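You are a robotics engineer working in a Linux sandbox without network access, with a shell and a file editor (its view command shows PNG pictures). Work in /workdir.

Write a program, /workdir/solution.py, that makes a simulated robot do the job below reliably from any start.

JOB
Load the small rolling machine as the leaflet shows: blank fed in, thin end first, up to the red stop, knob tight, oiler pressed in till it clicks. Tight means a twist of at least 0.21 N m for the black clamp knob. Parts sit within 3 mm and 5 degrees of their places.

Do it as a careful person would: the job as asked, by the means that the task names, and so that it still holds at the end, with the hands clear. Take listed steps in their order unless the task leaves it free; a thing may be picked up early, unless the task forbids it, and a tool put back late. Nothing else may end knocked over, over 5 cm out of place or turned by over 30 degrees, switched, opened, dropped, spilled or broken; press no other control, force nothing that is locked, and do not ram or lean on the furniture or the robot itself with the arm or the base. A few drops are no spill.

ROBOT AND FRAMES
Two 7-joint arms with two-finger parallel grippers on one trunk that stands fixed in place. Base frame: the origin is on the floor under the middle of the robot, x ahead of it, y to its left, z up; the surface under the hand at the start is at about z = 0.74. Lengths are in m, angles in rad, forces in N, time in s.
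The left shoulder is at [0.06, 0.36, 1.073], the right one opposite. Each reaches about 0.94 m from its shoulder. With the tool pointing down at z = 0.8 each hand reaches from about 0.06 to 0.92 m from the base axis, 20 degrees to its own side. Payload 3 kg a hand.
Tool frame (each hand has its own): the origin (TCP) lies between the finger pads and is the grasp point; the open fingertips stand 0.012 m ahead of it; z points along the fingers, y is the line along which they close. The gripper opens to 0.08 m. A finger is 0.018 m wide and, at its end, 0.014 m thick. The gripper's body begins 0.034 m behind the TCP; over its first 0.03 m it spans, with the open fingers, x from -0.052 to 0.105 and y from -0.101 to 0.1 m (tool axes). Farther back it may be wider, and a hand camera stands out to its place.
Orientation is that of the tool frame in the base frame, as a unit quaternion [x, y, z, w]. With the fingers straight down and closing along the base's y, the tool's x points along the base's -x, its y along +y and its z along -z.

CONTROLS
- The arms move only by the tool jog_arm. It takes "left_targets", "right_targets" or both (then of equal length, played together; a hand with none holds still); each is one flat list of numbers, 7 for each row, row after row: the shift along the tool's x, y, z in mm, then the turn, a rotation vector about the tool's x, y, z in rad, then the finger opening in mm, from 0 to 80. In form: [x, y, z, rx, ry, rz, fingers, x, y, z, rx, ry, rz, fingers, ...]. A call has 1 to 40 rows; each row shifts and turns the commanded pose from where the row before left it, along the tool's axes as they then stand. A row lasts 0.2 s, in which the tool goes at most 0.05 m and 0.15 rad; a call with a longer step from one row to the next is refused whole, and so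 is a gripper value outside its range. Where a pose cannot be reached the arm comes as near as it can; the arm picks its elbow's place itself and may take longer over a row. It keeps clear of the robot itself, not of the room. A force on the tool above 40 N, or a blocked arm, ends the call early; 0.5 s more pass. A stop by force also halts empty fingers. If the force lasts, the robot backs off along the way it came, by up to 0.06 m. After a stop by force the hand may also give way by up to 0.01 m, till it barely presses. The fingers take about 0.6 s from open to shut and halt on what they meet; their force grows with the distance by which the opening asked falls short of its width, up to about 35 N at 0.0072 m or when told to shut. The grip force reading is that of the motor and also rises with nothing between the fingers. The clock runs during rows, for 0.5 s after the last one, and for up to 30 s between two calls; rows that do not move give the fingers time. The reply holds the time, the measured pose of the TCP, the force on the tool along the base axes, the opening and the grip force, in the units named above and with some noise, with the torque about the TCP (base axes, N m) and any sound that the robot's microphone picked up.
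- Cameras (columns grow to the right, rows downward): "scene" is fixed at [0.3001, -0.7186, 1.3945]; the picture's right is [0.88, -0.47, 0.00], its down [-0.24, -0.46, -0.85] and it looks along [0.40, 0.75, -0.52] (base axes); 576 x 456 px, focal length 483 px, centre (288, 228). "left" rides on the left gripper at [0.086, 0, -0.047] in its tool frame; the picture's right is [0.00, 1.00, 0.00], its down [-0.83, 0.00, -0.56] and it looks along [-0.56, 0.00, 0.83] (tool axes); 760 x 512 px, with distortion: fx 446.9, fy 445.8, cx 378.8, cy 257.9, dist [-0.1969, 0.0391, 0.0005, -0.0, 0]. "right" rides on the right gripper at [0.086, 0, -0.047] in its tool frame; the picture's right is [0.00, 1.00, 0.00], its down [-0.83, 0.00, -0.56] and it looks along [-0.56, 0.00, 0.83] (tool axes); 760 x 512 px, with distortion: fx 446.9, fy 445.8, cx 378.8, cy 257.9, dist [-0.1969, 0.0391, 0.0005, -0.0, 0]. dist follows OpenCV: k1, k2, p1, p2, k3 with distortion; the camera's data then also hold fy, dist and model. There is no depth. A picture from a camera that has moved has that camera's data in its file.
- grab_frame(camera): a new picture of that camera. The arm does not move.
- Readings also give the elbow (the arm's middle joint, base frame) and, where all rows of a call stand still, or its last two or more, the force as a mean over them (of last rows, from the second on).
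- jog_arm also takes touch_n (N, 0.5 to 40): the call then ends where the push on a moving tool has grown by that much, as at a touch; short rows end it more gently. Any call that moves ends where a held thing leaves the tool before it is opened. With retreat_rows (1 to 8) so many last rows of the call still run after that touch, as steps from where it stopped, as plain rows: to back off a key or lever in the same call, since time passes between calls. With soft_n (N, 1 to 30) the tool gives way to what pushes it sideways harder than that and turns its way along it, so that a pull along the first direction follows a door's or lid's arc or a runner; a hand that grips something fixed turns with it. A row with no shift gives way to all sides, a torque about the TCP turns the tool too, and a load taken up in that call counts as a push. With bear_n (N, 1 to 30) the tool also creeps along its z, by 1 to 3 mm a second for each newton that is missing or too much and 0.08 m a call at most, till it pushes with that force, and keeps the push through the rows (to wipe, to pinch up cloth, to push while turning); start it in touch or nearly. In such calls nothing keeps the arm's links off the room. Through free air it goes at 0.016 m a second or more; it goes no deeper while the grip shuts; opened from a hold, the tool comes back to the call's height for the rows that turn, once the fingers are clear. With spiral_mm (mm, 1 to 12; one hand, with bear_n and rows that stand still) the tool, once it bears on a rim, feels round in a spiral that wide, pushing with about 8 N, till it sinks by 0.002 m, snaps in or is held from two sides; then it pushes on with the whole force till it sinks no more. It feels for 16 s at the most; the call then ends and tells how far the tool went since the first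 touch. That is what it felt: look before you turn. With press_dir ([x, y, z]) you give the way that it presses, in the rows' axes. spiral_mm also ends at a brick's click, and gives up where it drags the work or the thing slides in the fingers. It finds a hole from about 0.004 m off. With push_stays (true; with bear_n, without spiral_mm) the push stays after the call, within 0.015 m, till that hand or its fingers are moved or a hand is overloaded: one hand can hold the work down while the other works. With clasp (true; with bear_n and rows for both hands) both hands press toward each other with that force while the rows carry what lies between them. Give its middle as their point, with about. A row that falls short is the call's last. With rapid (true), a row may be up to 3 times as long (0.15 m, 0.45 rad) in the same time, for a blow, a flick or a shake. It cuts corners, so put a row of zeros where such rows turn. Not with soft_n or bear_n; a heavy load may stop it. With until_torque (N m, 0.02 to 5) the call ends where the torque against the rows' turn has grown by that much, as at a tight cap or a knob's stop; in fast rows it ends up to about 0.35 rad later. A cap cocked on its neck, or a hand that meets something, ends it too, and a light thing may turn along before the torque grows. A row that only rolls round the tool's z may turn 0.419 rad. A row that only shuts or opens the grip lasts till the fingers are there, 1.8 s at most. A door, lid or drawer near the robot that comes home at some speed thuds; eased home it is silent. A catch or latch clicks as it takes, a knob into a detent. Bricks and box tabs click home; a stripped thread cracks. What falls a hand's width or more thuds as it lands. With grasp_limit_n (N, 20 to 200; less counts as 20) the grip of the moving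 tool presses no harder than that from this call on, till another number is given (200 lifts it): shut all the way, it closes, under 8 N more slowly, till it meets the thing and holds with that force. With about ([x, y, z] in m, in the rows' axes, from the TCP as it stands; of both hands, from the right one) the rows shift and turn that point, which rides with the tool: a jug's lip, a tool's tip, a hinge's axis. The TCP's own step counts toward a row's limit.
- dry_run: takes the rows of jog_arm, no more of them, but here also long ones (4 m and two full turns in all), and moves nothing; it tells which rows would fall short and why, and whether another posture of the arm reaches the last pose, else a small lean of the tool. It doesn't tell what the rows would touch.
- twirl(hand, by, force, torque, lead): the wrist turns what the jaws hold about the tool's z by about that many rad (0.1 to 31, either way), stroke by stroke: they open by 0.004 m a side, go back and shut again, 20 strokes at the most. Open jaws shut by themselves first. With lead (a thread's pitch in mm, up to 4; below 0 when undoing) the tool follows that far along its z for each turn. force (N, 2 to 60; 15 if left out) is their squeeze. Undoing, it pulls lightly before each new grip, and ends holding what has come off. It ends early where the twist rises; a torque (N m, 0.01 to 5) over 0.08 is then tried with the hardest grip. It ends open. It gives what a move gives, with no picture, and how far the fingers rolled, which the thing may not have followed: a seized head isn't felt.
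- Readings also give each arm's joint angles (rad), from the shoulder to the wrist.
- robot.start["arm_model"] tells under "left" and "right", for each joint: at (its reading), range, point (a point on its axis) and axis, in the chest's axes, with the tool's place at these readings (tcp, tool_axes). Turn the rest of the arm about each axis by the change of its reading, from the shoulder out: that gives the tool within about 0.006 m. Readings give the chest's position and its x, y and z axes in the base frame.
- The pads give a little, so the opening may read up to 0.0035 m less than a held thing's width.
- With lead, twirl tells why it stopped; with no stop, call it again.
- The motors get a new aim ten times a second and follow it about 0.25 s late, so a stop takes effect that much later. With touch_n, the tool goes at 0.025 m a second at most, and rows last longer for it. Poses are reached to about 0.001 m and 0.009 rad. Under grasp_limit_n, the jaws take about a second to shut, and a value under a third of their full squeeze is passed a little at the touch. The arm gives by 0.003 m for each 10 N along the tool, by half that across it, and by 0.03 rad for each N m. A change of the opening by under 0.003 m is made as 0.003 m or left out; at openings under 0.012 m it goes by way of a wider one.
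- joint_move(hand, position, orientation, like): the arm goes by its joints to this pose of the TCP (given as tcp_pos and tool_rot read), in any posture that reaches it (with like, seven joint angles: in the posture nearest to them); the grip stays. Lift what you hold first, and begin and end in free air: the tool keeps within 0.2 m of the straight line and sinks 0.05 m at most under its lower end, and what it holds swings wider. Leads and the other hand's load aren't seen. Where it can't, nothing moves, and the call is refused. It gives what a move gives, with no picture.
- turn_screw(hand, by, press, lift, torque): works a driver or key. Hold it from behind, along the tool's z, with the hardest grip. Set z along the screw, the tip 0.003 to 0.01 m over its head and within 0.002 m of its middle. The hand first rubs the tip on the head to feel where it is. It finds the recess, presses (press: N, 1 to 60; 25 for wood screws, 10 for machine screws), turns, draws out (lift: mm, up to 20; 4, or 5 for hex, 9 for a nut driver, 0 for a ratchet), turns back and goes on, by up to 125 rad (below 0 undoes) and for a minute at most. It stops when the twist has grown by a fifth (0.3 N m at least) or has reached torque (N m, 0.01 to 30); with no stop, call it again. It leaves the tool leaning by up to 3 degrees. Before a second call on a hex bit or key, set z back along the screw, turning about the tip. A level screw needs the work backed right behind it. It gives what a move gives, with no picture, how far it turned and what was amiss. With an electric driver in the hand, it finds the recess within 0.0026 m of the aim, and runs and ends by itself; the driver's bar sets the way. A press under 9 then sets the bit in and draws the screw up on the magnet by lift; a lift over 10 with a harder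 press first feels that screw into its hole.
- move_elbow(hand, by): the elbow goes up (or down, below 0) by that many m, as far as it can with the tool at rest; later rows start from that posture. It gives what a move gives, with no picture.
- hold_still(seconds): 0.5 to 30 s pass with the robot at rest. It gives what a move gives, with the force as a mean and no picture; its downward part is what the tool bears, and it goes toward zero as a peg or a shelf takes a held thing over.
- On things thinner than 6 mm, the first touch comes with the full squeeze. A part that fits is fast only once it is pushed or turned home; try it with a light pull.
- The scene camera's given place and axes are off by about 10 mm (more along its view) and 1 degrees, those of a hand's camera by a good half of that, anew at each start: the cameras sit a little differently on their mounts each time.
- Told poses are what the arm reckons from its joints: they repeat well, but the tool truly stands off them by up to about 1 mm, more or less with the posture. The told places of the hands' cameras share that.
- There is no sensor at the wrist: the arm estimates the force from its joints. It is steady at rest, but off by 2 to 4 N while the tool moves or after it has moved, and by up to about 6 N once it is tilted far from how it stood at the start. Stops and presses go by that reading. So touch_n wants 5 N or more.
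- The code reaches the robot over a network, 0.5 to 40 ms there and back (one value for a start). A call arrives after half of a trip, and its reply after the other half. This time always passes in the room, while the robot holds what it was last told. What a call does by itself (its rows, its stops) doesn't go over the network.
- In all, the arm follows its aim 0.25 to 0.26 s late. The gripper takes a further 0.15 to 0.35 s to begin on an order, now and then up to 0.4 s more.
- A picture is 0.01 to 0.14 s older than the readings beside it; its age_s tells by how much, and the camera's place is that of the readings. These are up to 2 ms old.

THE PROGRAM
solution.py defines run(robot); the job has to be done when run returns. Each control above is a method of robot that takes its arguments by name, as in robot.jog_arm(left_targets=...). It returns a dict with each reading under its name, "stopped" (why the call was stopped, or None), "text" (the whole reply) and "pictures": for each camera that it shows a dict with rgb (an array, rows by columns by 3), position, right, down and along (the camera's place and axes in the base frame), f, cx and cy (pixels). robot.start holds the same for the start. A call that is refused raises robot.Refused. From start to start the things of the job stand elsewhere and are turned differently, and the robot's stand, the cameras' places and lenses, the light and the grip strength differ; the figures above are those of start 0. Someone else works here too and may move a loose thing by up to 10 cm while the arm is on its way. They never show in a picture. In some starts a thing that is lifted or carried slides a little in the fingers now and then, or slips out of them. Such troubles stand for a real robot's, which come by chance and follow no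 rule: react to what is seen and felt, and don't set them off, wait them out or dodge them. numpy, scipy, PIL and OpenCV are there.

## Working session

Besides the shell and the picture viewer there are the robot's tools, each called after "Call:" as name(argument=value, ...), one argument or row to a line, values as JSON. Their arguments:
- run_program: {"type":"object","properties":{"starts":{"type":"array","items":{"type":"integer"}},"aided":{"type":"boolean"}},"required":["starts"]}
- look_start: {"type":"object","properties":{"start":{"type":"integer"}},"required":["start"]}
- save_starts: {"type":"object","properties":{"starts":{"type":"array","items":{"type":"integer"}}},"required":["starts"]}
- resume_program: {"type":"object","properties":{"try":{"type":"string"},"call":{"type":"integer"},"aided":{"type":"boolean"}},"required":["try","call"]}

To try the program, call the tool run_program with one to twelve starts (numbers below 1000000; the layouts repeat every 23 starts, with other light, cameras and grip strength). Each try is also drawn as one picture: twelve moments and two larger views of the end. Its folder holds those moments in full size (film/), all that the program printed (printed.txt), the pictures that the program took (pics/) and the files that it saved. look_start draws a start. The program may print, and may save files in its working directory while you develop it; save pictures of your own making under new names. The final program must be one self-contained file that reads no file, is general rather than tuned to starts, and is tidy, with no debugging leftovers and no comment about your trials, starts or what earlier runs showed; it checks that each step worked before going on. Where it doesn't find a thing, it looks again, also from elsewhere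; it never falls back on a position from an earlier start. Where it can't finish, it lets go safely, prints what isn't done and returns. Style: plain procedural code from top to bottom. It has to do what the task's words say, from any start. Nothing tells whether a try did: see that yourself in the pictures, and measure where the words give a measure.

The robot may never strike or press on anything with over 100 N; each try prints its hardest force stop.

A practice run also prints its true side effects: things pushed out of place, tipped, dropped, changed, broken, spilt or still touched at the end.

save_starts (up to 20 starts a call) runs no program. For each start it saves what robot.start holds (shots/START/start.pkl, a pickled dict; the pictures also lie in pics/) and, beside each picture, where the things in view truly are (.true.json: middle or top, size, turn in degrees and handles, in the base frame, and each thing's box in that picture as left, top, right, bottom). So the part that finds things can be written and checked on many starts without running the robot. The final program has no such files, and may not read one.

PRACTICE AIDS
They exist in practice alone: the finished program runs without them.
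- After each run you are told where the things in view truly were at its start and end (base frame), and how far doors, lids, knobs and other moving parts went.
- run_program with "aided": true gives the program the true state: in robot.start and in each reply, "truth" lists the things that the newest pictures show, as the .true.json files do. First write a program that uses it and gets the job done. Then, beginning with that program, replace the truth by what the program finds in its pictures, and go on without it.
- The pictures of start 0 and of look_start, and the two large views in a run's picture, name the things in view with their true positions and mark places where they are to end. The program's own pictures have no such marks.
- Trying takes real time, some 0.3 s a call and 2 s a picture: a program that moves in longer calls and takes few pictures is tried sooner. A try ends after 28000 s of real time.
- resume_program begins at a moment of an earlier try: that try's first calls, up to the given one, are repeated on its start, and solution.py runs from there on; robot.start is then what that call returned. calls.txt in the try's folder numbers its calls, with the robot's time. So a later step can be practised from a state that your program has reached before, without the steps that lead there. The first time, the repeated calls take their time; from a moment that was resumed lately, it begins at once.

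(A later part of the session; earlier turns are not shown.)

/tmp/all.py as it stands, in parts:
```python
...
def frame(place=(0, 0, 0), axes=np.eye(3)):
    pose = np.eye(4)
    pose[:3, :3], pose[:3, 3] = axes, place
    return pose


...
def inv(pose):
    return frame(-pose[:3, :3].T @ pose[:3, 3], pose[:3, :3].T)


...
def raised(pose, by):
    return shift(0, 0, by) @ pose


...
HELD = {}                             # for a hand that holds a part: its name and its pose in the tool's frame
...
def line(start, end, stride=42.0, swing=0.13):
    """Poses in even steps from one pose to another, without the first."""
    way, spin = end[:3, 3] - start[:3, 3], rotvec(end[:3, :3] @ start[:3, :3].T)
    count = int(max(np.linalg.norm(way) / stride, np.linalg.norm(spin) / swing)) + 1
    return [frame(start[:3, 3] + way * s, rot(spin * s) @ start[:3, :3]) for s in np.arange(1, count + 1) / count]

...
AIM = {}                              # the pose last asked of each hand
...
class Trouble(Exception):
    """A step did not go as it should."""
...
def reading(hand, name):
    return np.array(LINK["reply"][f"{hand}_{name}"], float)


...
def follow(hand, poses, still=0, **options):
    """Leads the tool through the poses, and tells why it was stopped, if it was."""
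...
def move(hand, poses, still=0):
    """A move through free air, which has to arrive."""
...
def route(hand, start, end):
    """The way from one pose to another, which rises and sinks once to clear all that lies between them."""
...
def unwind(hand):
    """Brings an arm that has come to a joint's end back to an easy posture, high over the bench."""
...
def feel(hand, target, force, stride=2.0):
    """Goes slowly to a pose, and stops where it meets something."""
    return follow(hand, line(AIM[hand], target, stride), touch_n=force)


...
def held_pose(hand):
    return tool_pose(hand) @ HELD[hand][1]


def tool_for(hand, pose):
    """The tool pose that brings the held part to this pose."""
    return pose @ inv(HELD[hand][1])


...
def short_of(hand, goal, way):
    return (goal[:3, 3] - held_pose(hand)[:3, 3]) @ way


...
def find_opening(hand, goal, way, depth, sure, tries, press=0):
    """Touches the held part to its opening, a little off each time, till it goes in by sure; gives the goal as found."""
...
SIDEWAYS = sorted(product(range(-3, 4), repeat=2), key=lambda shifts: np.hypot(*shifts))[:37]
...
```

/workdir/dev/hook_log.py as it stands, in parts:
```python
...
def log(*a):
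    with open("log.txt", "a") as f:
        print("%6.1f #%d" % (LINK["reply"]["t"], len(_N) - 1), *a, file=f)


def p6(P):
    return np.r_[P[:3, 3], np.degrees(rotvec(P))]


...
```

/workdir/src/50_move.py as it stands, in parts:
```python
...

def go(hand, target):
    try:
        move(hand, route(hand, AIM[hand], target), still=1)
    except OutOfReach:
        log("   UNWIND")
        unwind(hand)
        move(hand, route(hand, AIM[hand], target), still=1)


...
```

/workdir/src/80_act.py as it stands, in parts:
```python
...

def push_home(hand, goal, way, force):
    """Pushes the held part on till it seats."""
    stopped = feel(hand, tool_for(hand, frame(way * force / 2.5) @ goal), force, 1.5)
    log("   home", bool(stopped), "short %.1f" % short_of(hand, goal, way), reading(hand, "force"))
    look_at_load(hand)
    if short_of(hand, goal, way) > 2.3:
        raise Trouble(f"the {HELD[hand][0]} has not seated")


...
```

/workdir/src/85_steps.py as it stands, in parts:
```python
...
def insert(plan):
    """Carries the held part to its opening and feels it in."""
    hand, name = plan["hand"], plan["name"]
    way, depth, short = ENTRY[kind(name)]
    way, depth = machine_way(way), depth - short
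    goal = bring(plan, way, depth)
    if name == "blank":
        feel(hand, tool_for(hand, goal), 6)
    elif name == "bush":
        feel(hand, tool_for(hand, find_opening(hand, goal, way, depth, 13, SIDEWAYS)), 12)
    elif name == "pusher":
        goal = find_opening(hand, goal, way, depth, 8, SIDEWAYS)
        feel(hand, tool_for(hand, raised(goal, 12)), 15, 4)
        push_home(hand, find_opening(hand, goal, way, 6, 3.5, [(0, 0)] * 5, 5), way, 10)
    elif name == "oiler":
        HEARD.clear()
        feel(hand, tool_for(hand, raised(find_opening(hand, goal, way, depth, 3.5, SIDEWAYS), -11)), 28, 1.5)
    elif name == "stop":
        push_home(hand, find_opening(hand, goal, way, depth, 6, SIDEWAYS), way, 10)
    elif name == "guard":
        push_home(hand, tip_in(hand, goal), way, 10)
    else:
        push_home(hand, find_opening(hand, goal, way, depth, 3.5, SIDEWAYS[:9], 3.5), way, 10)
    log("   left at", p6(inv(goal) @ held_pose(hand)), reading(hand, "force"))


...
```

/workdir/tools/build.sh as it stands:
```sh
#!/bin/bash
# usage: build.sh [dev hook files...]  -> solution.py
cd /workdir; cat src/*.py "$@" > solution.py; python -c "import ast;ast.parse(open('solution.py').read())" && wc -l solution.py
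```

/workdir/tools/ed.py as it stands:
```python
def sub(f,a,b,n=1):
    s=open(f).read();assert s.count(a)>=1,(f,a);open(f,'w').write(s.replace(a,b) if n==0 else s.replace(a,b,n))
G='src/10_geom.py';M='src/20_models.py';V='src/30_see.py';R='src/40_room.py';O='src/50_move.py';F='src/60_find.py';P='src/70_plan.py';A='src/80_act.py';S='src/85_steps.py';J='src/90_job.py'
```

```bash
cd /workdir && awk '$1<330 && ($1%4==1 || $1<206) {print $1, $9,$10,$11,$12,$13,$14,$15, "|", $19,$20,$21,"|",$25,$26,$27}' runs/057_start78/joints.txt; tools/lg 057_start78 "== pusher" 170 | grep -v " push plan" | grep -E "TROUBLE|UNWIND|plan|put back|slid|find|~" | head -60
```

```text
201 0.611 -0.922 -0.799 2.628 -0.632 1.316 0.236 | 0.3902 -0.4678 1.0693 | -0.0838 -0.533 1.3101
202 2.637 -1.103 -2.046 1.536 -0.737 0.935 -0.922 | 0.7338 -0.1018 0.8933 | 0.3569 -0.4399 1.1818
204 2.686 -1.222 -2.131 1.503 -0.81 0.84 -0.927 | 0.734 -0.1012 0.8118 | 0.371 -0.4341 1.1399
209 2.728 -1.271 -2.189 1.466 -0.812 0.791 -0.948 | 0.7349 -0.1007 0.7733 | 0.376 -0.4259 1.121
213 2.857 -1.489 -1.833 1.007 -1.171 1.051 -0.979 | 0.833 -0.0739 0.8654 | 0.386 -0.3729 1.0781
217 2.857 -1.655 -1.642 0.965 -1.415 1.119 -0.974 | 0.834 -0.0736 0.8348 | 0.3851 -0.369 1.0412
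221 2.854 -1.709 -1.604 0.967 -1.478 1.117 -0.97 | 0.8315 -0.0737 0.8173 | 0.3831 -0.37 1.027
225 2.627 -1.314 -1.864 1.257 -1.398 1.183 -0.855 | 0.8341 -0.2092 0.9013 | 0.37 -0.445 1.1299
229 2.653 -1.417 -1.95 1.236 -1.473 1.07 -0.829 | 0.8334 -0.21 0.8168 | 0.376 -0.4411 1.0911
233 2.81 -1.482 -1.684 1.11 -1.627 1.321 -0.775 | 0.8305 -0.1129 0.8949 | 0.3849 -0.3849 1.0919
241 2.857 -1.56 -1.799 1.094 -1.728 1.14 0.888 | 0.8324 -0.0904 0.8162 | 0.386 -0.3722 1.058
245 2.806 -1.473 -1.714 1.166 -1.691 1.246 0.878 | 0.831 -0.0961 0.8937 | 0.385 -0.3869 1.092
249 2.482 -1.447 -1.799 1.796 -1.312 1.018 -0.559 | 0.6412 -0.0489 0.8355 | 0.3589 -0.49 1.093
253 2.506 -1.489 -1.861 1.768 -1.353 0.967 -0.565 | 0.6411 -0.0488 0.7952 | 0.362 -0.485 1.0759
257 2.489 -1.45 -1.817 1.791 -1.312 1.0 -0.562 | 0.6412 -0.0486 0.8274 | 0.36 -0.488 1.0911
261 2.854 -1.576 -1.524 1.037 -1.847 1.346 0.771 | 0.8559 -0.1091 0.9154 | 0.386 -0.3711 1.075
269 2.037 -1.442 -1.827 1.972 -1.843 1.063 0.96 | 0.6972 -0.3116 0.8096 | 0.273 -0.6068 1.0932
273 2.046 -1.454 -1.852 1.962 -1.864 1.045 0.967 | 0.6972 -0.3118 0.7954 | 0.275 -0.605 1.087
277 1.99 -1.354 -1.684 2.016 -1.7 1.15 0.92 | 0.6965 -0.3123 0.8943 | 0.261 -0.61 1.132
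285 2.04 -1.44 -1.847 1.972 -1.854 1.049 0.969 | 0.6949 -0.312 0.801 | 0.2739 -0.606 1.092
293 2.466 -1.342 -1.525 1.377 -1.363 1.696 -0.244 | 0.7526 -0.2465 0.9892 | 0.3511 -0.487 1.1481
297 2.721 -1.314 -1.59 1.255 -1.283 1.628 1.628 | 0.741 -0.1082 0.9888 | 0.3728 -0.4099 1.152
301 2.789 -1.607 -1.805 1.007 -1.653 1.148 -1.033 | 0.8519 -0.1752 0.7846 | 0.3833 -0.3929 1.042
313 2.782 -1.557 -1.857 1.075 -1.536 1.197 0.035 | 0.8245 -0.1617 0.7798 | 0.384 -0.397 1.0541
317 2.857 -1.328 -1.632 0.777 -1.293 1.81 0.517 | 0.7998 -0.2138 0.9965 | 0.379 -0.3674 1.1441
321 2.327 -1.328 -1.573 1.698 -1.477 1.424 0.894 | 0.7297 -0.2136 0.9628 | 0.331 -0.5268 1.1492
325 2.714 -1.431 -1.73 1.169 -1.557 1.29 0.234 | 0.8366 -0.1632 0.9007 | 0.3799 -0.4159 1.1041
329 2.714 -1.403 -1.791 1.154 -1.499 1.246 0.209 | 0.8423 -0.1753 0.8951 | 0.3801 -0.417 1.108
 470.9 #246 plan pusher via None pusher right direct 5.2 detour inf
 494.4 #261 ~ jog_arm right hand out of reach, approached as far as the arm can: row 1 (row 1: joint 1 at its end (1 is at the shoulder); short by 0.005 m and 0.0 rad) ['
 495.4 #262 ~ jog_arm right hand out of reach, approached as far as the arm can: row 2 (row 2: joint 1 at its end (1 is at the shoulder); short by 0.005 m and 0.0 rad) ['
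 496.1 #263 ~ jog_arm right hand out of reach, approached as far as the arm can: row 1 (row 1: joint 1 at its end (1 is at the shoulder); short by 0.017 m and 0.0 rad) ['
 496.1 #263 TROUBLE the right hand cannot get there
 498.3 #265 put back 0 0
 515.2 #277 plan pusher via None pusher right direct 5.2 detour inf
 531.4 #290 ~ jog_arm stopped in row 7 (right hand): the held thing left the tool; the commanded pose is now the measured one []
 531.4 #290 TROUBLE the pusher has slipped out of the fingers
 544.9 #298 find pusher 0.80 482 [821.65 -194.96 767.58 -47.04 81.72 -49.91]
 596.0 #311 find pusher 0.81 465 [829.23 -216.32 767.51 -54.22 75.33 -40.95]
 643.4 #324 find pusher 0.78 450 [832.25 -220.1 767.69 -55.26 74.48 -39.74]
 689.1 #337 find pusher 0.78 451 [837.41 -228.16 767.62 -57.52 72.25 -36.72]
 689.1 #337 plan pusher via None guard None direct inf detour 10.9
 744.9 #361 ~ jog_arm right hand out of reach, approached as far as the arm can: row 21 (row 21: joint 1, 2 at its end (1 is at the shoulder); short by 0.006 m and 0.0 ra
 768.2 #372 find pusher 0.79 493 [809.02 -218.85 767.32 -58.95 70.68 -34.8]
 805.8 #377 TROUBLE the pusher has not got to its place
 822.9 #385 find pusher 0.81 479 [760.65 -188.19 767.22 -47.88 80.62 -48.75]
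 822.9 #385 plan pusher via None pusher None direct inf detour inf
 879.4 #398 find pusher 0.79 442 [769.69 -225.25 767.46 -54.23 75.05 -40.87]
 879.4 #398 plan pusher via None pusher None direct inf detour inf
 927.5 #411 find pusher 0.73 395 [757.62 -242.76 767.43 -57.08 72.32 -37.42]
 927.5 #411 plan pusher via None pusher None direct inf detour inf
 978.3 #424 find pusher 0.71 368 [753.94 -248.92 767.46 -56.92 72.41 -37.57]
 978.3 #424 plan pusher via None pusher None direct inf detour inf
1019.3 #437 find pusher 0.61 369 [815.59 -222.38 768.47 93.86 -37.33 -75.51]
1019.3 #437 plan pusher via None guard None direct inf detour 9.6
1075.0 #460 plan pusher via None pusher None direct inf detour 30.9
1120.6 #494 TROUBLE the pusher has slid too far in the fingers
1122.6 #496 slid pusher 0.46 [-3. -0.04 4.09 0.17 -12.11 -0.01]
1122.6 #496 put back 0 0
1145.6 #512 TROUBLE the pusher is no longer where it was
1160.5 #520 find pusher 0.87 523 [705.48 -389.47 756.09 -71.01 -2.7 3.77]
1160.5 #520 plan pusher via None pusher right direct 8.6 detour inf
1199.3 #541 ~ jog_arm right hand out of reach, approached as far as the arm can: row 9 (row 9: joint 1 at its end (1 is at the shoulder); short by 0.004 m and 0.0 rad) ['
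1200.2 #542 ~ jog_arm right hand out of reach, approached as far as the arm can: row 1 (row 1: joint 1, 2 at its end (1 is at the shoulder); short by 0.009 m and 0.0 rad)
1243.6 #576 TROUBLE the pusher does not go into its place
1253.2 #582 plan pusher via None pusher right direct 5.5 detour inf
1258.5 #584 TROUBLE the pusher is no longer where it was
1271.3 #591 ~ jog_arm right hand out of reach, approached as far as the arm can: row 7 (row 7: joint 1 at its end (1 is at the shoulder); short by 0.014 m and 0.105 rad) 
1271.3 #591 UNWIND
1281.2 #595 find pusher 0.85 596 [846.15 -107.44 759.67 1.1 0.05 0.39]
1281.2 #595 plan pusher via None pusher right direct 5.6 detour inf
```

```bash
cd /workdir && cat > /tmp/e.py <<'E'
exec(open('tools/ed.py').read())
sub(O,'''def go(hand, target):
    try:
        move(hand, route(hand, AIM[hand], target), still=1)
    except OutOfReach:
        log("   UNWIND")
        unwind(hand)
''','''def turned_over(hand):
    """Whether the shoulder has swung round, which leaves the elbow low and the joints there near their ends."""
    return (np.abs(reading(hand, "joint angles")[[0, 2]]) > (2.0, 1.4)).any()


def go(hand, target):
    try:
        move(hand, route(hand, AIM[hand], target), still=1)
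        cramped = turned_over(hand)
    except OutOfReach:
        cramped = True
    if cramped:
        log("   UNWIND", reading(hand, "joint angles"))
        unwind(hand)
''')
sub(S,'''        feel(hand, tool_for(hand, raised(goal, 12)), 15, 4)
''','''        feel(hand, tool_for(hand, raised(goal, 12)), 15, 4)
        if short_of(hand, goal, way) > 16:
            raise Trouble("the pusher sticks on the stud")
''')
E
python /tmp/e.py; tools/lg 056_start79 "== bush" 170 | grep -v " push plan" | sed -n 1,95p
```

```text
 188.2 #103 ===== bush call 103
 188.2 #103 plan bush via None bush left direct 7.6 detour inf
 197.9 #105 again bush 0.51 [613.4 81.64 756.58 98.68 -8.66 -7.41] [1.07 0.2]
 200.3 #107 again bush 0.59 [613.02 81.66 756.37 98.68 -8.93 -7.63] [0.47 0.3]
 204.2 #110 down None [0.28 0.78 -0.11 -0.11 -0.04 -0.09] [-0.6 2.2 0.4]
 205.5 #111 grip 33.4 34 30.7 [-0.3 2.1 0.3]
 205.5 #112 in hand bush False 0.61 [0.36 -0.01 -0.17 0.03 -0. -0.1]
 208.5 #115 in hand bush True 0.79 [-0.06 -0.09 0.02 0.01 0. -0.01]
 215.1 #117 in hand bush True 0.75 [0.02 0.07 0.01 -0.02 -0. 0.03]
 215.1 #117 machine [-0.01 0.29 0.63] [-0.01 0. -0.02]
 215.1 #117 off [71.5 0.22]
 220.2 #121 machine [0.12 0.22 0.66] [-0.01 0. -0.05]
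 220.2 #121 off [0.62 0.23]
 223.5 #123 peck [0 0] True in 11.2 [-0.51 -6.81 0.67 0.03 0.08 -0.25] [0.7 0.6 -3.4]
 226.3 #125 peck [-1 0] True in 7.4 [0.49 -10.61 0.77 0.03 0.08 -0.25] [0.2 -1.7 -1.3]
 228.7 #127 peck [0 -1] True in 2.8 [-0.43 -15.18 1.59 0.17 0.06 -0.08] [-0.3 -0.4 0.8]
 232.0 #129 peck [0 1] True in 13.0 [-0.31 -5.01 0.47 0.03 0.08 -0.25] [0.5 -2.8 -2.7]
 235.5 #133 peck [1 0] True in 3.2 [-0.93 -14.78 1.39 0.17 0.06 -0.08] [-2.5 2.1 1.7]
 238.1 #135 peck [-1 -1] True in 2.1 [0.57 -15.87 1.82 -0.29 -0.22 -0.41] [0.1 -0.3 3.]
 240.5 #137 peck [-1 1] True in 2.0 [-0.02 -16.04 0.04 -0.15 0.07 -0.18] [2.4 1.8 -1.3]
 242.9 #139 peck [1 -1] True in 1.6 [-0.84 -16.43 1.23 -0.17 0.05 -0.03] [0.5 0. -1.3]
 245.2 #141 peck [1 1] True in 2.5 [-0.85 -15.53 0.14 -0.16 0.03 0.06] [0.3 -0.6 -2.1]
 248.6 #145 peck [-2 0] True in 1.6 [0.66 -16.43 0.83 -0.17 0.05 -0.03] [1.6 0.2 -0.8]
 250.9 #147 peck [0 -2] True in 0.4 [-0.34 -17.63 0.63 -0.17 0.05 -0.03] [1.5 -0.7 -0.1]
 254.1 #149 peck [0 2] True in 10.3 [-0.24 -7.73 0.23 -0.17 0.05 -0.03] [1.1 -1.2 -1.1]
 256.4 #151 peck [2 0] True in 1.0 [-0.54 -17.03 0.84 -0.17 0.05 -0.03] [-0.1 0.3 -0.3]
 258.9 #153 peck [-2 -1] True in 1.5 [0.42 -16.45 2.63 -0.22 0.02 -0.36] [1.8 1.2 -2.2]
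 262.2 #157 peck [-2 1] True in 1.6 [0.74 -16.37 0.52 -0.29 -0.06 -0.39] [-0.4 0.2 -1.8]
 264.5 #159 peck [-1 -2] True in 0.4 [0.07 -17.61 1.38 -0.54 -0.12 -0.5] [0.6 -0.1 -1.6]
 266.9 #161 peck [-1 2] True in 1.9 [0.2 -16.08 0.3 -0.39 -0.01 -0.22] [-0.2 2.1 -0.5]
 269.2 #163 peck [1 -2] True in 0.4 [-0.1 -17.58 0.6 -0.38 0.18 -0.35] [-0.1 -1. -0.7]
 272.1 #165 peck [1 2] True in 9.4 [-1.3 -8.57 0.49 0.23 0.27 0.13] [-2.8 2.7 -4.2]
 275.5 #169 peck [2 -1] True in 0.4 [-0.19 -17.64 0.04 -0.14 0.1 -0.34] [1. 1.4 -1.9]
 277.9 #171 peck [2 1] True in 1.6 [-1.07 -16.42 0.64 -0.1 0.1 0.15] [0.3 -0.2 -1.9]
 280.0 #173 peck [-2 -2] True in -0.0 [0.35 -18.03 0.34 -0.16 0.03 0.06] [0.5 -2.3 -4.]
 282.3 #175 peck [-2 2] True in 1.4 [0.38 -16.57 0.7 -0.4 -0.04 -0.06] [0.5 0.4 -4.2]
 284.8 #177 peck [2 -2] True in 0.4 [-1.03 -17.57 1.1 -0.32 0.25 -0.25] [0.2 -0.4 -2.4]
 288.2 #181 peck [2 2] True in 1.7 [-1.01 -16.26 0.01 -0.31 0.07 -0.2] [-2.4 -0.1 -2.]
 290.6 #183 peck [-3 0] True in 0.6 [0.34 -17.43 1.65 -0.14 -0.26 -0.16] [-0.9 0.5 -1.5]
 292.9 #185 peck [0 -3] True in 0.3 [-0.07 -17.74 1.34 -0.13 -0.08 -0.29] [-0.7 1.1 -1.3]
 295.7 #187 peck [0 3] True in 8.1 [-0.66 -9.87 0.42 -0.29 -0.06 -0.39] [-1.9 -1.2 -2.4]
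 298.1 #189 peck [3 0] True in 0.1 [-1. -17.89 0.77 0.08 0.27 0.12] [-1.1 -0.8 -3.2]
 301.4 #193 peck [-3 -1] True in -0.3 [-0.1 -18.29 0.57 0.08 0.27 0.12] [1.2 -1.8 -1.3]
 303.9 #195 peck [-3 1] True in 0.7 [0.22 -17.26 1.02 -0.31 -0.09 -0.23] [-0.4 -0.7 -2.4]
 306.2 #197 peck [-1 -3] True in -0.0 [0.06 -18.01 0.76 0.03 0.24 -0.22] [-2. -0.7 -2.]
 308.7 #199 peck [-1 3] True in 4.6 [0.26 -13.38 1.39 0.18 0.25 -0.21] [0. 0.4 -1.9]
 311.1 #201 peck [1 -3] True in 0.6 [-0.61 -17.35 1.22 -0.22 0.18 -0.34] [-0.3 -0.9 -1.4]
 314.7 #205 peck [1 3] True in 3.2 [-1.42 -14.81 1.05 -0.03 0.34 0.2] [-4. 1.5 -1.7]
 317.1 #207 peck [3 -1] True in 0.0 [-1.11 -17.99 0.98 0.08 -0.21 0.03] [-1.1 -1.5 -1.7]
 319.3 #209 peck [3 1] True in 0.4 [-0.78 -17.59 0.49 0.1 -0.18 -0.12] [-2.3 -2.2 -2.]
 320.3 #210 TROUBLE the bush does not go into its place
 320.3 #210 ===== bush call 210
 324.6 #212 in hand bush True 0.74 [0.87 -0.04 0.83 -0.16 -8.39 0.04]
 324.6 #212 put back 0 0
 333.0 #214 in hand bush True 0.73 [-0.13 -0.04 0.1 -0. -0.01 0.01]
 333.0 #214 machine [-0. 0. 0.] [0. 0. 0.]
 333.0 #214 off [25.92 0.19]
 336.3 #218 in hand bush True 0.60 [-0.04 0. 0.05 -0.01 -0.01 0.02]
 336.3 #218 machine [-0. 0. 0.] [0. 0. 0.]
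 336.3 #218 off [0.56 0.27]
 344.5 #224 again bush 0.59 [671.12 453.41 756.22 51. -88.96 43.47] [0.71 0.68]
 344.5 #224 plan bush via None bush left direct 5.2 detour inf
 353.1 #226 again bush 0.54 [671.18 453.14 756.15 51.54 -88.75 43.93] [0.34 0.63]
 355.6 #228 again bush 0.57 [671.09 453.51 756.44 51.43 -88.81 43.82] [0.49 0.14]
 359.1 #231 down None [0.24 0.05 0.15 -0.04 -0.07 0.19] [1.4 2.3 -1.3]
 360.4 #232 grip 33.4 34 30.8 [1.7 2.1 -1.3]
 360.4 #233 in hand bush False 0.65 [0.23 -0.22 -0.07 0. 0.01 0.01]
 363.4 #236 in hand bush True 0.84 [-0.03 0.07 0.01 -0. -0. 0.01]
 369.4 #238 in hand bush True 0.77 [-0.04 -0.04 0.01 -0.01 -0.01 0.04]
 369.4 #238 machine [-0.08 -0.03 0.59] [-0.01 0.01 -0.01]
 369.4 #238 off [70.31 0.34]
 374.4 #242 machine [0.22 0. 0.94] [-0.01 0.01 -0.07]
 374.4 #242 off [0.59 0.31]
 377.6 #244 peck [0 0] False in 14.8 [-0.05 -3.15 -0.35 0.04 0.13 -0.01] [0. -0.6 -2.6]
 378.5 #245 left at [0.24 0.09 0.05 0.02 -0.04 0.13] [0.3 -1.3 -3.5]
 397.9 #258 watch bush 0.52 [0.3 0.62 -9. 0.25 1.61 0.02]
 397.9 #258 ===== finish bush call 258
 402.1 #260 watch bush 0.58 [0.43 1.25 -9.03 0.37 2.78 0.01]
 411.4 #264 bush pushed None [-0.34 0.03 0.42] [-0.5 -10. -1.7]
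 416.3 #268 watch bush 0.57 [-0.16 -0.67 0.63 -0.25 -1.53 0.03]
 416.3 #268 ===== blank call 268
 416.3 #268 chain 1 1
 416.3 #268 plan blank via guard guard None direct inf detour 16.9
 429.3 #271 again guard 0.72 [820.27 -188.22 740.07 -0. -0.02 167.2] [0.41 0.01]
 433.1 #274 down None [-0.15 0.57 -0.82 -0.24 -0. -0.33] [-1.2 1. 0.6]
 434.6 #275 grip 23.400000000000002 24 31.2 [-1.4 0.6 0.7]
 434.6 #276 in hand guard False 0.63 [-0.11 0.02 -0.45 0.34 0.02 0.29]
 437.7 #279 in hand guard True 0.86 [-0.02 -0.01 0.01 -0. 0. 0.]
 440.8 #281 in hand guard True 0.79 [-0.14 -0.06 0.15 -0.1 -0.01 -0.02]
 440.8 #281 machine [1.33 0.41 -0.46] [-0.01 -0. 0.04]
 440.8 #281 off [24.19 0.34]
 444.0 #285 in hand guard True 0.79 [0.01 -0.01 0.01 -0.01 -0.02 0.01]
 444.0 #285 machine [1.37 0.72 -0.61] [-0.01 -0. 0.04]
 444.0 #285 off [0.75 0.35]
 451.6 #291 again guard 0.61 [678.2 -322.25 740.29 0.32 0.01 30.25] [0.7 0.02]
```

```bash
cd /workdir && cat tools/pecks.py | head -30; python tools/pecks.py 056; python tools/pecks.py 049; grep -h -A1 "peck" runs/04[2-9]*/log.txt runs/05*/log.txt | grep peck | awk '{for(i=1;i<=NF;i++) if($i=="in") print $(i-1), int($(i+1))}' | sort -k1,1 -k2,2n | uniq -c | tr '\n' ';'
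```

```text
import sys,glob,re
for d in sorted(sum([glob.glob(f'/workdir/runs/{r}*/log.txt') for r in sys.argv[1:]],[])):
    cur=None;out=[];seq=[]
    for l in open(d):
        m=re.search(r'in hand (.*?) \d',l)
        if m: cur=m[1]
        m=re.search(r'peck .* in (-?[\d.]+)',l)
        if m: seq.append(m[1])
        if seq and ('left at' in l or 'TROUBLE' in l):
            out.append(cur.split()[-1]+':'+','.join(seq if len(seq)<14 else seq[:8]+['..%d..'%len(seq)]+seq[-3:])+('!' if 'TROUBLE' in l else ''));seq=[]
    print(d.split('/')[-2],' '.join(out))
056_start77 True:4.8 True:5.9 True:8.2 True:14.3 True:9.9,1.9 True:5.7
056_start78 True:5.5 True:5.7 True:7.9 True:15.7 True:5.5,-2.4,-2.2,-0.5,-1.5,0.2,-0.2,5.5,-0.6,0.0,10.1! True:10.6,1.3 True:5.4
056_start79 True:5.6 True:5.0 True:8.6 True:11.2,7.4,2.8,13.0,3.2,2.1,2.0,1.6,..37..,3.2,0.0,0.4! True:14.8 True:11.0,5.4 True:5.6
056_start80 True:5.7 True:5.2 True:7.8 True:16.0 True:9.5,1.7,5.3 True:5.1
056_start81 True:5.8 True:5.0 True:8.5 True:15.4 True:10.3,1.8 True:5.2
056_start82 True:1.9 True:5.5 True:7.5 True:15.0 True:10.3,5.8 True:5.4
056_start83 True:5.4 True:1.8 True:8.6 True:14.6 True:10.1,1.2 True:5.0
056_start84 True:5.5 True:5.5 True:7.9 True:14.7 True:10.6,2.2 True:5.7
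049_start69 rest:5.7 rest:5.7 stop:0.7,8.4 bush:15.2 pusher:10.5,1.9,2.1,2.1 pusher:9.7,2.0 oiler:0.1,0.8,0.3,-1.4,-0.9,5.7
049_start70 rest:5.6 rest:2.5 stop:8.2 bush:3.0,3.8,1.4,3.2,1.5,2.4,3.7,1.3,..17..,4.9,1.3,15.0 pusher:10.2,1.2,5.5 oiler:5.5
049_start71 rest:5.1 rest:4.9 stop:7.9 bush:12.4,8.3,2.0,14.4
049_start72 rest:5.9 rest:5.6 stop:1.5,7.7 bush:4.9,4.8,3.2,5.2,3.9,3.3,5.0,3.0,..28..,3.0,3.3,13.1 bush:3.2,1.9,3.7,1.1,1.4,3.5,1.1,2.8,..37..,1.0,1.5,0.7! bush:2.1,0.9,2.6,0.6,1.4,2.0,0.5,2.9,..37..,0.2,0.2,-0.2! bush:3.1,2.8,3.6,1.1,1.2,3.3,1.2,2.8,..37..,0.9,1.2,0.5! bush:3.0,2.7,3.2,1.0,1.1,2.0,0.8,2.7,..37..,0.5,0.8,0.4! bush:3.1,2.2,3.8,1.0,2.3,2.5,0.7,2.7,..37..,0.6,0.6,0.1!
049_start73 rest:1.2 rest:0.7 stop:7.3 bush:15.2 pusher:9.6,5.2 oiler:5.1
049_start74 rest:5.5 rest:5.7 stop:0.5,8.7 bush:15.0 pusher:10.3,5.3 oiler:5.9
049_start75 rest:5.9 rest:5.8 stop:8.6 bush:4.3,4.7,4.8,2.7,3.0,15.1 pusher:10.4,5.6 oiler:-1.0,-1.1,-0.9,-0.9,-0.8,-1.1,-1.1,-0.8,..37..,-0.8,1.5,1.1!
049_start76 rest:5.3 rest:0.8 stop:0.4,8.3 bush:2.9,2.6,3.3,2.5,3.0,5.2,4.5,4.9,5.5,5.3,3.8,14.6 pusher:10.1,2.0 oiler:5.0
      1 False 1;      4 False 4;     56 False 5;      2 False 6;      7 False 7;     12 False 8;      6 False 9;     15 False 10;      1 False 11;      7 False 14;      9 False 15;      2 False 16;      1 True -6;      2 True -3;      4 True -2;      8 True -1;    139 True 0;     77 True 1;     47 True 2;     45 True 3;     15 True 4;      8 True 5;      2 True 6;      1 True 7;      3 True 8;      2 True 9;      3 True 10;      8 True 11;      1 True 12;      3 True 13;      1 True 14;      1 True 15;
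```

```bash
cd /workdir && cat > /tmp/e.py <<'E'
exec(open('tools/ed.py').read())
sub(A,'''def push_home(''','''def slide_in(hand, goal, way, depth):
    """Pushes the held part on along its bore, each time on the line into which the bore has led it."""
    for _ in range(3):
        feel(hand, tool_for(hand, frame(way * short_of(hand, goal, way)) @ held_pose(hand)), 12)
        log("   slide", p6(inv(goal) @ held_pose(hand)), reading(hand, "force"))
        if short_of(hand, goal, way) < 2.5:
            return
    follow(hand, line(AIM[hand], tool_for(hand, frame(-way * (depth + 4)) @ goal), 4))
    raise Trouble(f"the {HELD[hand][0]} sticks")


def push_home(''')
sub(S,'''        feel(hand, tool_for(hand, find_opening(hand, goal, way, depth, 13, SIDEWAYS)), 12)
''','''        slide_in(hand, find_opening(hand, goal, way, depth, 7, SIDEWAYS[:13]), way, depth)
''')
E
python /tmp/e.py; tools/lg 056_start84 "== blank" 170 | grep -v " push plan" | sed -n 1,50p;  tools/lg 056_start78 "== bush" 170 | grep -v " push plan" | grep -E "TROUBLE|UNWIND|plan|put back|slid|find|~|again" | head -20
```

```text
 243.6 #140 ===== blank call 140
 243.6 #140 chain 1 1
 243.6 #140 plan blank via guard guard None direct inf detour 9.6
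 251.8 #142 again guard 0.73 [779.95 -346.5 740.75 0.01 0.02 64.84] [0.23 0.05]
 255.6 #145 down None [-0.8 -0.51 -0.15 0.27 0.02 -0.25] [0.4 3.1 1.6]
 257.4 #146 grip 23.400000000000002 24 24.6 [0.2 3.2 1.7]
 257.4 #147 in hand guard False 0.69 [-0.41 0.02 -0.04 -0.19 0.03 0.28]
 260.4 #150 in hand guard True 0.87 [0.04 0. -0.02 0.02 -0.01 0.01]
 263.2 #152 in hand guard True 0.88 [0.03 0.01 3.96 0.29 -0.03 -0.11]
 263.2 #152 machine [0.13 0.31 0.3] [0. 0. -0.02]
 263.2 #152 off [20.51 0.58]
 266.6 #156 in hand guard True 0.89 [-0.01 0.01 0.01 0.03 0. 0.]
 266.6 #156 machine [0.15 0.42 0.4] [-0. 0.01 -0.04]
 266.6 #156 off [0.9 0.2]
 274.2 #162 again guard 0.72 [762.16 -442.83 740.68 -0.25 -0.18 30.08] [0.77 0.01]
 274.2 #162 plan blank via None blank right direct 7.5 detour inf
 283.5 #164 again blank 0.72 [635.51 -277.21 747.11 13.21 -120.68 -120.68] [2.05 0.01]
 286.4 #166 again blank 0.50 [635.44 -277.3 747.08 13.24 -120.66 -120.66] [0.12 0.03]
 290.5 #169 down None [1.15 -0.03 -1.03 0.14 0.05 -0.18] [1.4 0.3 3.5]
 291.8 #170 grip 13.4 14 24.8 [0.2 1.5 3.]
 294.9 #172 ~ jog_arm stopped in row 5 (right hand): the held thing left the tool; the commanded pose is now the measured one []
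 294.9 #172 TROUBLE the blank has slipped out of the fingers
 294.9 #172 ===== blank call 172
 311.5 #181 review pusher 0.80 [0.2 0.]
 311.5 #181 review knob 0.56 [0.1 1.]
 311.5 #181 find blank 0.75 620 [637.99 -278.48 747.8 13.38 -120.58 -120.59]
 311.5 #181 chain 1 2
 311.5 #181 plan blank via None blank right direct 10.3 detour 26.8
 347.2 #183 again blank 0.79 [637.73 -278.21 747.11 13.33 -120.61 -120.61] [0.79 0.05]
 349.8 #185 again blank 0.00 [637.72 -278.18 747.11 13.33 -120.61 -120.61] [0.03 0.]
 349.8 #185 TROUBLE the blank is no longer where it was
 349.8 #185 ===== blank call 185
 367.1 #194 review pusher 0.85 [0.2 0.]
 367.1 #194 review knob 0.60 [0.1 0.6]
 367.1 #194 find blank 0.77 568 [595.56 -227.25 748.05 13.5 -120.52 -120.52]
 367.1 #194 chain 1 1
 367.1 #194 plan blank via None pusher None direct inf detour 6.0
 400.6 #196 again pusher 0.91 [548.53 -172.81 740.27 0. 0.02 -77.24] [0.27 0.13]
 400.6 #196 review blank 0.72 [0.6 0.]
 402.7 #198 again pusher 0.87 [548.71 -172.73 740.35 -0.01 0.02 -77.25] [0.21 0.01]
 405.9 #201 down None [-1.09 -0.52 -0.15 0.1 0.23 0.01] [1. -0.3 0.5]
 407.7 #202 grip 49.9 50 25.7 [1.2 0.1 0.4]
 407.7 #203 in hand pusher False 0.95 [-0.34 -0.04 -0.54 -0.1 0.02 0.02]
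 410.7 #206 in hand pusher True 0.98 [-0.03 0.01 0. 0.02 -0. -0.]
 414.6 #208 in hand pusher True 0.97 [0.03 -0.02 -0.03 0.02 -0. 0.]
 414.6 #208 machine [0.68 -0.05 0.56] [0. -0. -0.03]
 414.6 #208 off [22.68 0.32]
 417.7 #212 in hand pusher True 0.93 [0.04 -0.01 -0. 0. 0.01 0.01]
 417.7 #212 machine [0.67 0.01 0.48] [0. -0. -0.03]
 417.7 #212 off [1.08 0.32]
 184.3 #103 plan bush via None bush None direct inf detour 8.8
 197.5 #105 again bush 0.66 [606.99 318.14 756.36 96.14 27.46 23.46] [2.7 2.05]
 200.0 #107 again bush 0.58 [607.03 318.02 756.43 96.12 27.46 23.46] [0.15 0.02]
 211.8 #116 ~ jog_arm stopped in row 7 (left hand): the held thing left the tool; the commanded pose is now the measured one []
 211.8 #116 TROUBLE the bush has slipped out of the fingers
 228.6 #125 find bush 0.65 300 [642.57 402.94 752.26 0. 0. -174.98]
 228.6 #125 plan bush via None bush None direct inf detour 14.8
 253.9 #127 again bush 0.88 [642.97 402.52 752.36 -0.01 -0.02 -176.26] [0.59 0.01]
 256.3 #129 again bush 0.84 [642.91 402.43 752.42 -0.04 -0.07 -175.01] [0.12 0.04]
 294.9 #153 find bush 0.62 281 [703.39 441.7 756.35 0.9 136.5 116.58]
 294.9 #153 plan bush via None bush left direct 6.5 detour inf
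 315.7 #155 again bush 0.60 [703.96 440.65 756.15 0.98 136.47 116.54] [1.22 0.06]
 318.2 #157 again bush 0.60 [703.89 440.52 756.15 1.03 136.47 116.5] [0.14 0.05]
 330.3 #166 ~ jog_arm left hand out of reach, approached as far as the arm can: row 12 (row 12: joint 1 at its end (1 is at the shoulder); short by 0.005 m and 0.0 rad) [
 330.3 #166 UNWIND
 391.5 #200 plan blank via None blank right direct 8.7 detour inf
 404.4 #203 again blank 0.88 [735.08 -67.59 765.51 0.15 -127.21 -127.21] [2.25 0.09]
 407.0 #205 again blank 0.87 [735.1 -68.28 765.89 0.05 -127.26 -127.26] [0.79 0.09]
 447.1 #230 ~ jog_arm right hand out of reach, approached as far as the arm can: row 30 (row 30: joint 1, 2 at its end (1 is at the shoulder); short by 0.006 m and 0.0 ra
 448.1 #231 ~ jog_arm right hand out of reach, approached as far as the arm can: row 2 (row 2: joint 1, 2 at its end (1 is at the shoulder); short by 0.004 m and 0.0 rad)
```

```bash
cd /workdir && tools/build.sh dev/hook_log.py
```

```text
2534 solution.py
```

Call:
run_program(
  starts=[85,86,87,88,89,90,91,92],
)

```text
start 85: the program ran to its end; ended at 822 s after 435 calls; force stops 0; side effects: none; picture: runs/058_start85/film.png
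truly, at the start (base frame, m): green vee rest middle [0.627, -0.033, 0.769], turned -135.0 degrees; green vee rest middle [0.773, -0.15, 0.769], turned -11.0 degrees; red depth stop middle [0.752, 0.256, 0.796], turned -84.0 degrees; bronze guide bush middle [0.591, 0.173, 0.756], turned -15.0 degrees; short steel blank middle [0.735, -0.22, 0.766], turned -90.0 degrees; blue pusher block middle [0.627, -0.116, 0.774], turned 19.0 degrees; clear die guard middle [0.674, -0.378, 0.803], turned -7.0 degrees; black clamp knob middle [0.63, -0.246, 0.752], turned 119.0 degrees; brass drip oiler middle [0.66, -0.031, 0.752], turned 47.0 degrees
truly, at the end (base frame, m): green vee rest middle [0.835, -0.197, 0.785], turned 90.0 degrees; green vee rest middle [0.835, -0.101, 0.785], turned -90.0 degrees; red depth stop middle [0.835, 0.088, 0.812], turned -90.0 degrees; bronze guide bush middle [0.835, -0.013, 0.81], turned -90.0 degrees; short steel blank middle [0.835, -0.072, 0.81], turned -90.0 degrees; blue pusher block middle [0.846, -0.249, 0.79], turned -91.0 degrees; clear die guard middle [0.834, 0.044, 0.819], turned -90.0 degrees; black clamp knob middle [0.858, -0.258, 0.836], turned -166.0 degrees; brass drip oiler middle [0.835, -0.007, 0.864], turned 56.0 degrees
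front rest: the knob is not to be seen
The machine is loaded.

start 86: the program ran to its end; ended at 700 s after 376 calls; force stops 0; side effects: none; picture: runs/058_start86/film.png
truly, at the start (base frame, m): green vee rest middle [0.545, 0.017, 0.769], turned -1.0 degrees; green vee rest middle [0.611, -0.028, 0.769], turned 18.0 degrees; red depth stop middle [0.624, 0.21, 0.796], turned -81.0 degrees; bronze guide bush middle [0.568, 0.248, 0.756], turned -124.0 degrees; short steel blank middle [0.685, -0.17, 0.766], turned -90.0 degrees; blue pusher block middle [0.612, -0.334, 0.774], turned -78.0 degrees; clear die guard middle [0.853, -0.406, 0.803], turned 174.0 degrees; black clamp knob middle [0.604, -0.265, 0.752], turned -87.0 degrees; brass drip oiler middle [0.602, -0.106, 0.752], turned -133.0 degrees
truly, at the end (base frame, m): green vee rest middle [0.785, -0.147, 0.785], turned 90.0 degrees; green vee rest middle [0.785, -0.051, 0.785], turned 90.0 degrees; red depth stop middle [0.785, 0.139, 0.812], turned 90.0 degrees; bronze guide bush middle [0.785, 0.037, 0.81], turned -90.0 degrees; short steel blank middle [0.785, -0.021, 0.81], turned -90.0 degrees; blue pusher block middle [0.796, -0.199, 0.79], turned -90.0 degrees; clear die guard middle [0.784, 0.095, 0.819], turned -90.0 degrees; black clamp knob middle [0.808, -0.208, 0.836], turned -57.0 degrees; brass drip oiler middle [0.785, 0.043, 0.864], turned -180.0 degrees
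The machine is loaded.

start 87: the program ran to its end; ended at 1032 s after 576 calls; force stops 0; side effects: none; picture: runs/058_start87/film.png
truly, at the start (base frame, m): green vee rest middle [0.669, -0.044, 0.769], turned -91.0 degrees; green vee rest middle [0.652, -0.15, 0.769], turned 43.0 degrees; red depth stop middle [0.613, 0.153, 0.796], turned -55.0 degrees; bronze guide bush middle [0.646, 0.036, 0.756], turned -30.0 degrees; short steel blank middle [0.735, -0.12, 0.766], turned -90.0 degrees; blue pusher block middle [0.659, -0.322, 0.774], turned -150.0 degrees; clear die guard middle [0.855, -0.26, 0.803], turned 96.0 degrees; black clamp knob middle [0.609, -0.063, 0.752], turned -78.0 degrees; brass drip oiler middle [0.578, 0.101, 0.752], turned 167.0 degrees
truly, at the end (base frame, m): green vee rest middle [0.835, -0.097, 0.785], turned -90.0 degrees; green vee rest middle [0.835, -0.001, 0.785], turned 90.0 degrees; red depth stop middle [0.835, 0.19, 0.812], turned -90.0 degrees; bronze guide bush middle [0.835, 0.087, 0.81], turned -90.0 degrees; short steel blank middle [0.835, 0.03, 0.81], turned -90.0 degrees; blue pusher block middle [0.846, -0.149, 0.79], turned -90.0 degrees; clear die guard middle [0.835, 0.145, 0.819], turned 90.0 degrees; black clamp knob middle [0.858, -0.158, 0.836], turned -150.0 degrees; brass drip oiler middle [0.835, 0.093, 0.864], turned 145.0 degrees
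oiler: the oiler is no longer where it was
guard: the guard does not go into its slots
guard: the guard is no longer where it was
The machine is loaded.

start 88: the program ran to its end; ended at 965 s after 526 calls; force stops 0; side effects: none; picture: runs/058_start88/film.png
truly, at the start (base frame, m): green vee rest middle [0.635, 0.068, 0.769], turned 45.0 degrees; green vee rest middle [0.568, 0.226, 0.769], turned 120.0 degrees; red depth stop middle [0.745, 0.351, 0.796], turned -66.0 degrees; bronze guide bush middle [0.565, 0.288, 0.756], turned 3.0 degrees; short steel blank middle [0.685, -0.12, 0.766], turned -90.0 degrees; blue pusher block middle [0.621, -0.227, 0.774], turned 148.0 degrees; clear die guard middle [0.794, -0.202, 0.803], turned -51.0 degrees; black clamp knob middle [0.585, -0.12, 0.752], turned -36.0 degrees; brass drip oiler middle [0.64, 0.329, 0.752], turned -43.0 degrees
truly, at the end (base frame, m): green vee rest middle [0.785, -0.097, 0.785], turned -90.0 degrees; green vee rest middle [0.785, -0.001, 0.785], turned 90.0 degrees; red depth stop middle [0.785, 0.189, 0.812], turned 90.0 degrees; bronze guide bush middle [0.785, 0.087, 0.81], turned -90.0 degrees; short steel blank middle [0.785, 0.029, 0.81], turned -90.0 degrees; blue pusher block middle [0.796, -0.149, 0.79], turned -90.0 degrees; clear die guard middle [0.784, 0.145, 0.819], turned -90.0 degrees; black clamp knob middle [0.808, -0.158, 0.836], turned -32.0 degrees; brass drip oiler middle [0.785, 0.093, 0.864], turned -139.0 degrees
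rear rest: the rear rest has slipped out of the fingers
guard: the guard does not go into its slots
The machine is loaded.

start 89: the program ran to its end; ended at 798 s after 356 calls; force stops 0; side effects: none; picture: runs/058_start89/film.png
truly, at the start (base frame, m): green vee rest middle [0.637, -0.063, 0.769], turned -145.0 degrees; green vee rest middle [0.669, -0.437, 0.769], turned 145.0 degrees; red depth stop middle [0.699, 0.212, 0.796], turned -80.0 degrees; bronze guide bush middle [0.622, 0.165, 0.756], turned -136.0 degrees; short steel blank middle [0.735, -0.22, 0.766], turned -90.0 degrees; blue pusher block middle [0.675, -0.254, 0.774], turned -133.0 degrees; clear die guard middle [0.856, -0.302, 0.803], turned 65.0 degrees; black clamp knob middle [0.621, -0.352, 0.752], turned -111.0 degrees; brass drip oiler middle [0.601, 0.039, 0.752], turned 92.0 degrees
truly, at the end (base frame, m): green vee rest middle [0.637, -0.063, 0.769], turned -145.0 degrees; green vee rest middle [0.669, -0.437, 0.769], turned 145.0 degrees; red depth stop middle [0.699, 0.212, 0.796], turned -80.0 degrees; bronze guide bush middle [0.622, 0.165, 0.756], turned -136.0 degrees; short steel blank middle [0.735, -0.22, 0.766], turned -90.0 degrees; blue pusher block middle [0.675, -0.254, 0.774], turned -133.0 degrees; clear die guard middle [0.856, -0.302, 0.803], turned 65.0 degrees; black clamp knob middle [0.621, -0.352, 0.752], turned -111.0 degrees; brass drip oiler middle [0.601, 0.039, 0.752], turned 92.0 degrees
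front rest: the knob is not to be seen
front rest: the knob is not to be seen
front rest: the knob is not to be seen
front rest: the knob is not to be seen
front rest: the knob is not to be seen
front rest: the knob is not to be seen
front rest: the knob is not to be seen
front rest: the knob is not to be seen
front rest: the knob is not to be seen
front rest: the knob is not to be seen
front rest: the knob is not to be seen
front rest: the knob is not to be seen
front rest: the knob is not to be seen
front rest: the knob is not to be seen
front rest: the knob is not to be seen
Not done: front rest, rear rest, stop, bush, blank, pusher, knob, oiler, guard.

start 90: the program ran to its end; ended at 833 s after 375 calls; force stops 0; side effects: none; picture: runs/058_start90/film.png
truly, at the start (base frame, m): green vee rest middle [0.616, 0.111, 0.769], turned -156.0 degrees; green vee rest middle [0.672, -0.314, 0.769], turned 83.0 degrees; red depth stop middle [0.6, 0.211, 0.796], turned -88.0 degrees; bronze guide bush middle [0.681, 0.302, 0.756], turned 134.0 degrees; short steel blank middle [0.735, -0.17, 0.766], turned -90.0 degrees; blue pusher block middle [0.659, -0.169, 0.774], turned -45.0 degrees; clear die guard middle [0.788, -0.422, 0.803], turned 74.0 degrees; black clamp knob middle [0.782, -0.224, 0.752], turned 78.0 degrees; brass drip oiler middle [0.725, 0.088, 0.752], turned 0.0 degrees
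truly, at the end (base frame, m): green vee rest middle [0.616, 0.111, 0.769], turned -156.0 degrees; green vee rest middle [0.672, -0.314, 0.769], turned 83.0 degrees; red depth stop middle [0.6, 0.211, 0.796], turned -88.0 degrees; bronze guide bush middle [0.681, 0.302, 0.756], turned 134.0 degrees; short steel blank middle [0.735, -0.17, 0.766], turned -90.0 degrees; blue pusher block middle [0.659, -0.169, 0.774], turned -45.0 degrees; clear die guard middle [0.788, -0.422, 0.803], turned 74.0 degrees; black clamp knob middle [0.782, -0.224, 0.752], turned 78.0 degrees; brass drip oiler middle [0.725, 0.088, 0.752], turned 0.0 degrees
front rest: the rear rest is not to be seen
front rest: the rear rest is not to be seen
front rest: the rear rest is not to be seen
front rest: the rear rest is not to be seen
front rest: the rear rest is not to be seen
front rest: the rear rest is not to be seen
front rest: the rear rest is not to be seen
front rest: the rear rest is not to be seen
front rest: the rear rest is not to be seen
front rest: the rear rest is not to be seen
front rest: the rear rest is not to be seen
front rest: the rear rest is not to be seen
front rest: the rear rest is not to be seen
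front rest: the rear rest is not to be seen
front rest: the rear rest is not to be seen
Not done: front rest, rear rest, stop, bush, blank, pusher, knob, oiler, guard.

start 91: the program ran to its end; ended at 1086 s after 563 calls; force stops 0; side effects: none; picture: runs/058_start91/film.png
truly, at the start (base frame, m): green vee rest middle [0.588, 0.013, 0.769], turned -162.0 degrees; green vee rest middle [0.637, 0.078, 0.769], turned -63.0 degrees; red depth stop middle [0.621, 0.276, 0.796], turned -83.0 degrees; bronze guide bush middle [0.547, 0.186, 0.756], turned -79.0 degrees; short steel blank middle [0.56, -0.203, 0.747], turned 92.0 degrees; blue pusher block middle [0.878, -0.188, 0.774], turned 22.0 degrees; clear die guard middle [0.84, -0.386, 0.803], turned -131.0 degrees; black clamp knob middle [0.63, -0.113, 0.752], turned 155.0 degrees; brass drip oiler middle [0.54, 0.093, 0.752], turned -14.0 degrees
truly, at the end (base frame, m): green vee rest middle [0.785, -0.001, 0.785], turned -90.0 degrees; green vee rest middle [0.785, -0.097, 0.785], turned 90.0 degrees; red depth stop middle [0.785, 0.188, 0.812], turned 0.0 degrees; bronze guide bush middle [0.785, 0.087, 0.81], turned -90.0 degrees; short steel blank middle [0.785, 0.028, 0.81], turned -90.0 degrees; blue pusher block middle [0.796, -0.15, 0.79], turned -90.0 degrees; clear die guard middle [0.785, 0.144, 0.819], turned -90.0 degrees; black clamp knob middle [0.808, -0.158, 0.836], turned 149.0 degrees; brass drip oiler middle [0.785, 0.093, 0.864], turned -109.0 degrees
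blank: the blank is no longer where it was
knob: the knob is no longer where it was
guard: the guard has slid too far in the fingers
guard: the guard has slipped out of the fingers
The machine is loaded.

start 92: the program ran to its end; ended at 827 s after 446 calls; force stops 0; side effects: none; picture: runs/058_start92/film.png
truly, at the start (base frame, m): green vee rest middle [0.545, 0.207, 0.769], turned -159.0 degrees; green vee rest middle [0.64, -0.056, 0.769], turned -49.0 degrees; red depth stop middle [0.641, 0.34, 0.796], turned -84.0 degrees; bronze guide bush middle [0.678, 0.431, 0.756], turned 61.0 degrees; short steel blank middle [0.685, -0.07, 0.766], turned -90.0 degrees; blue pusher block middle [0.56, -0.096, 0.774], turned -103.0 degrees; clear die guard middle [0.786, -0.327, 0.803], turned -129.0 degrees; black clamp knob middle [0.617, -0.226, 0.752], turned -140.0 degrees; brass drip oiler middle [0.574, 0.325, 0.752], turned -116.0 degrees
truly, at the end (base frame, m): green vee rest middle [0.785, 0.049, 0.785], turned -90.0 degrees; green vee rest middle [0.785, -0.047, 0.785], turned 90.0 degrees; red depth stop middle [0.785, 0.239, 0.812], turned 0.0 degrees; bronze guide bush middle [0.785, 0.137, 0.81], turned -90.0 degrees; short steel blank middle [0.785, 0.079, 0.81], turned -90.0 degrees; blue pusher block middle [0.796, -0.1, 0.79], turned -90.0 degrees; clear die guard middle [0.786, 0.195, 0.819], turned -90.0 degrees; black clamp knob middle [0.808, -0.108, 0.836], turned -46.0 degrees; brass drip oiler middle [0.785, 0.143, 0.864], turned -131.0 degrees
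The machine is loaded.
```

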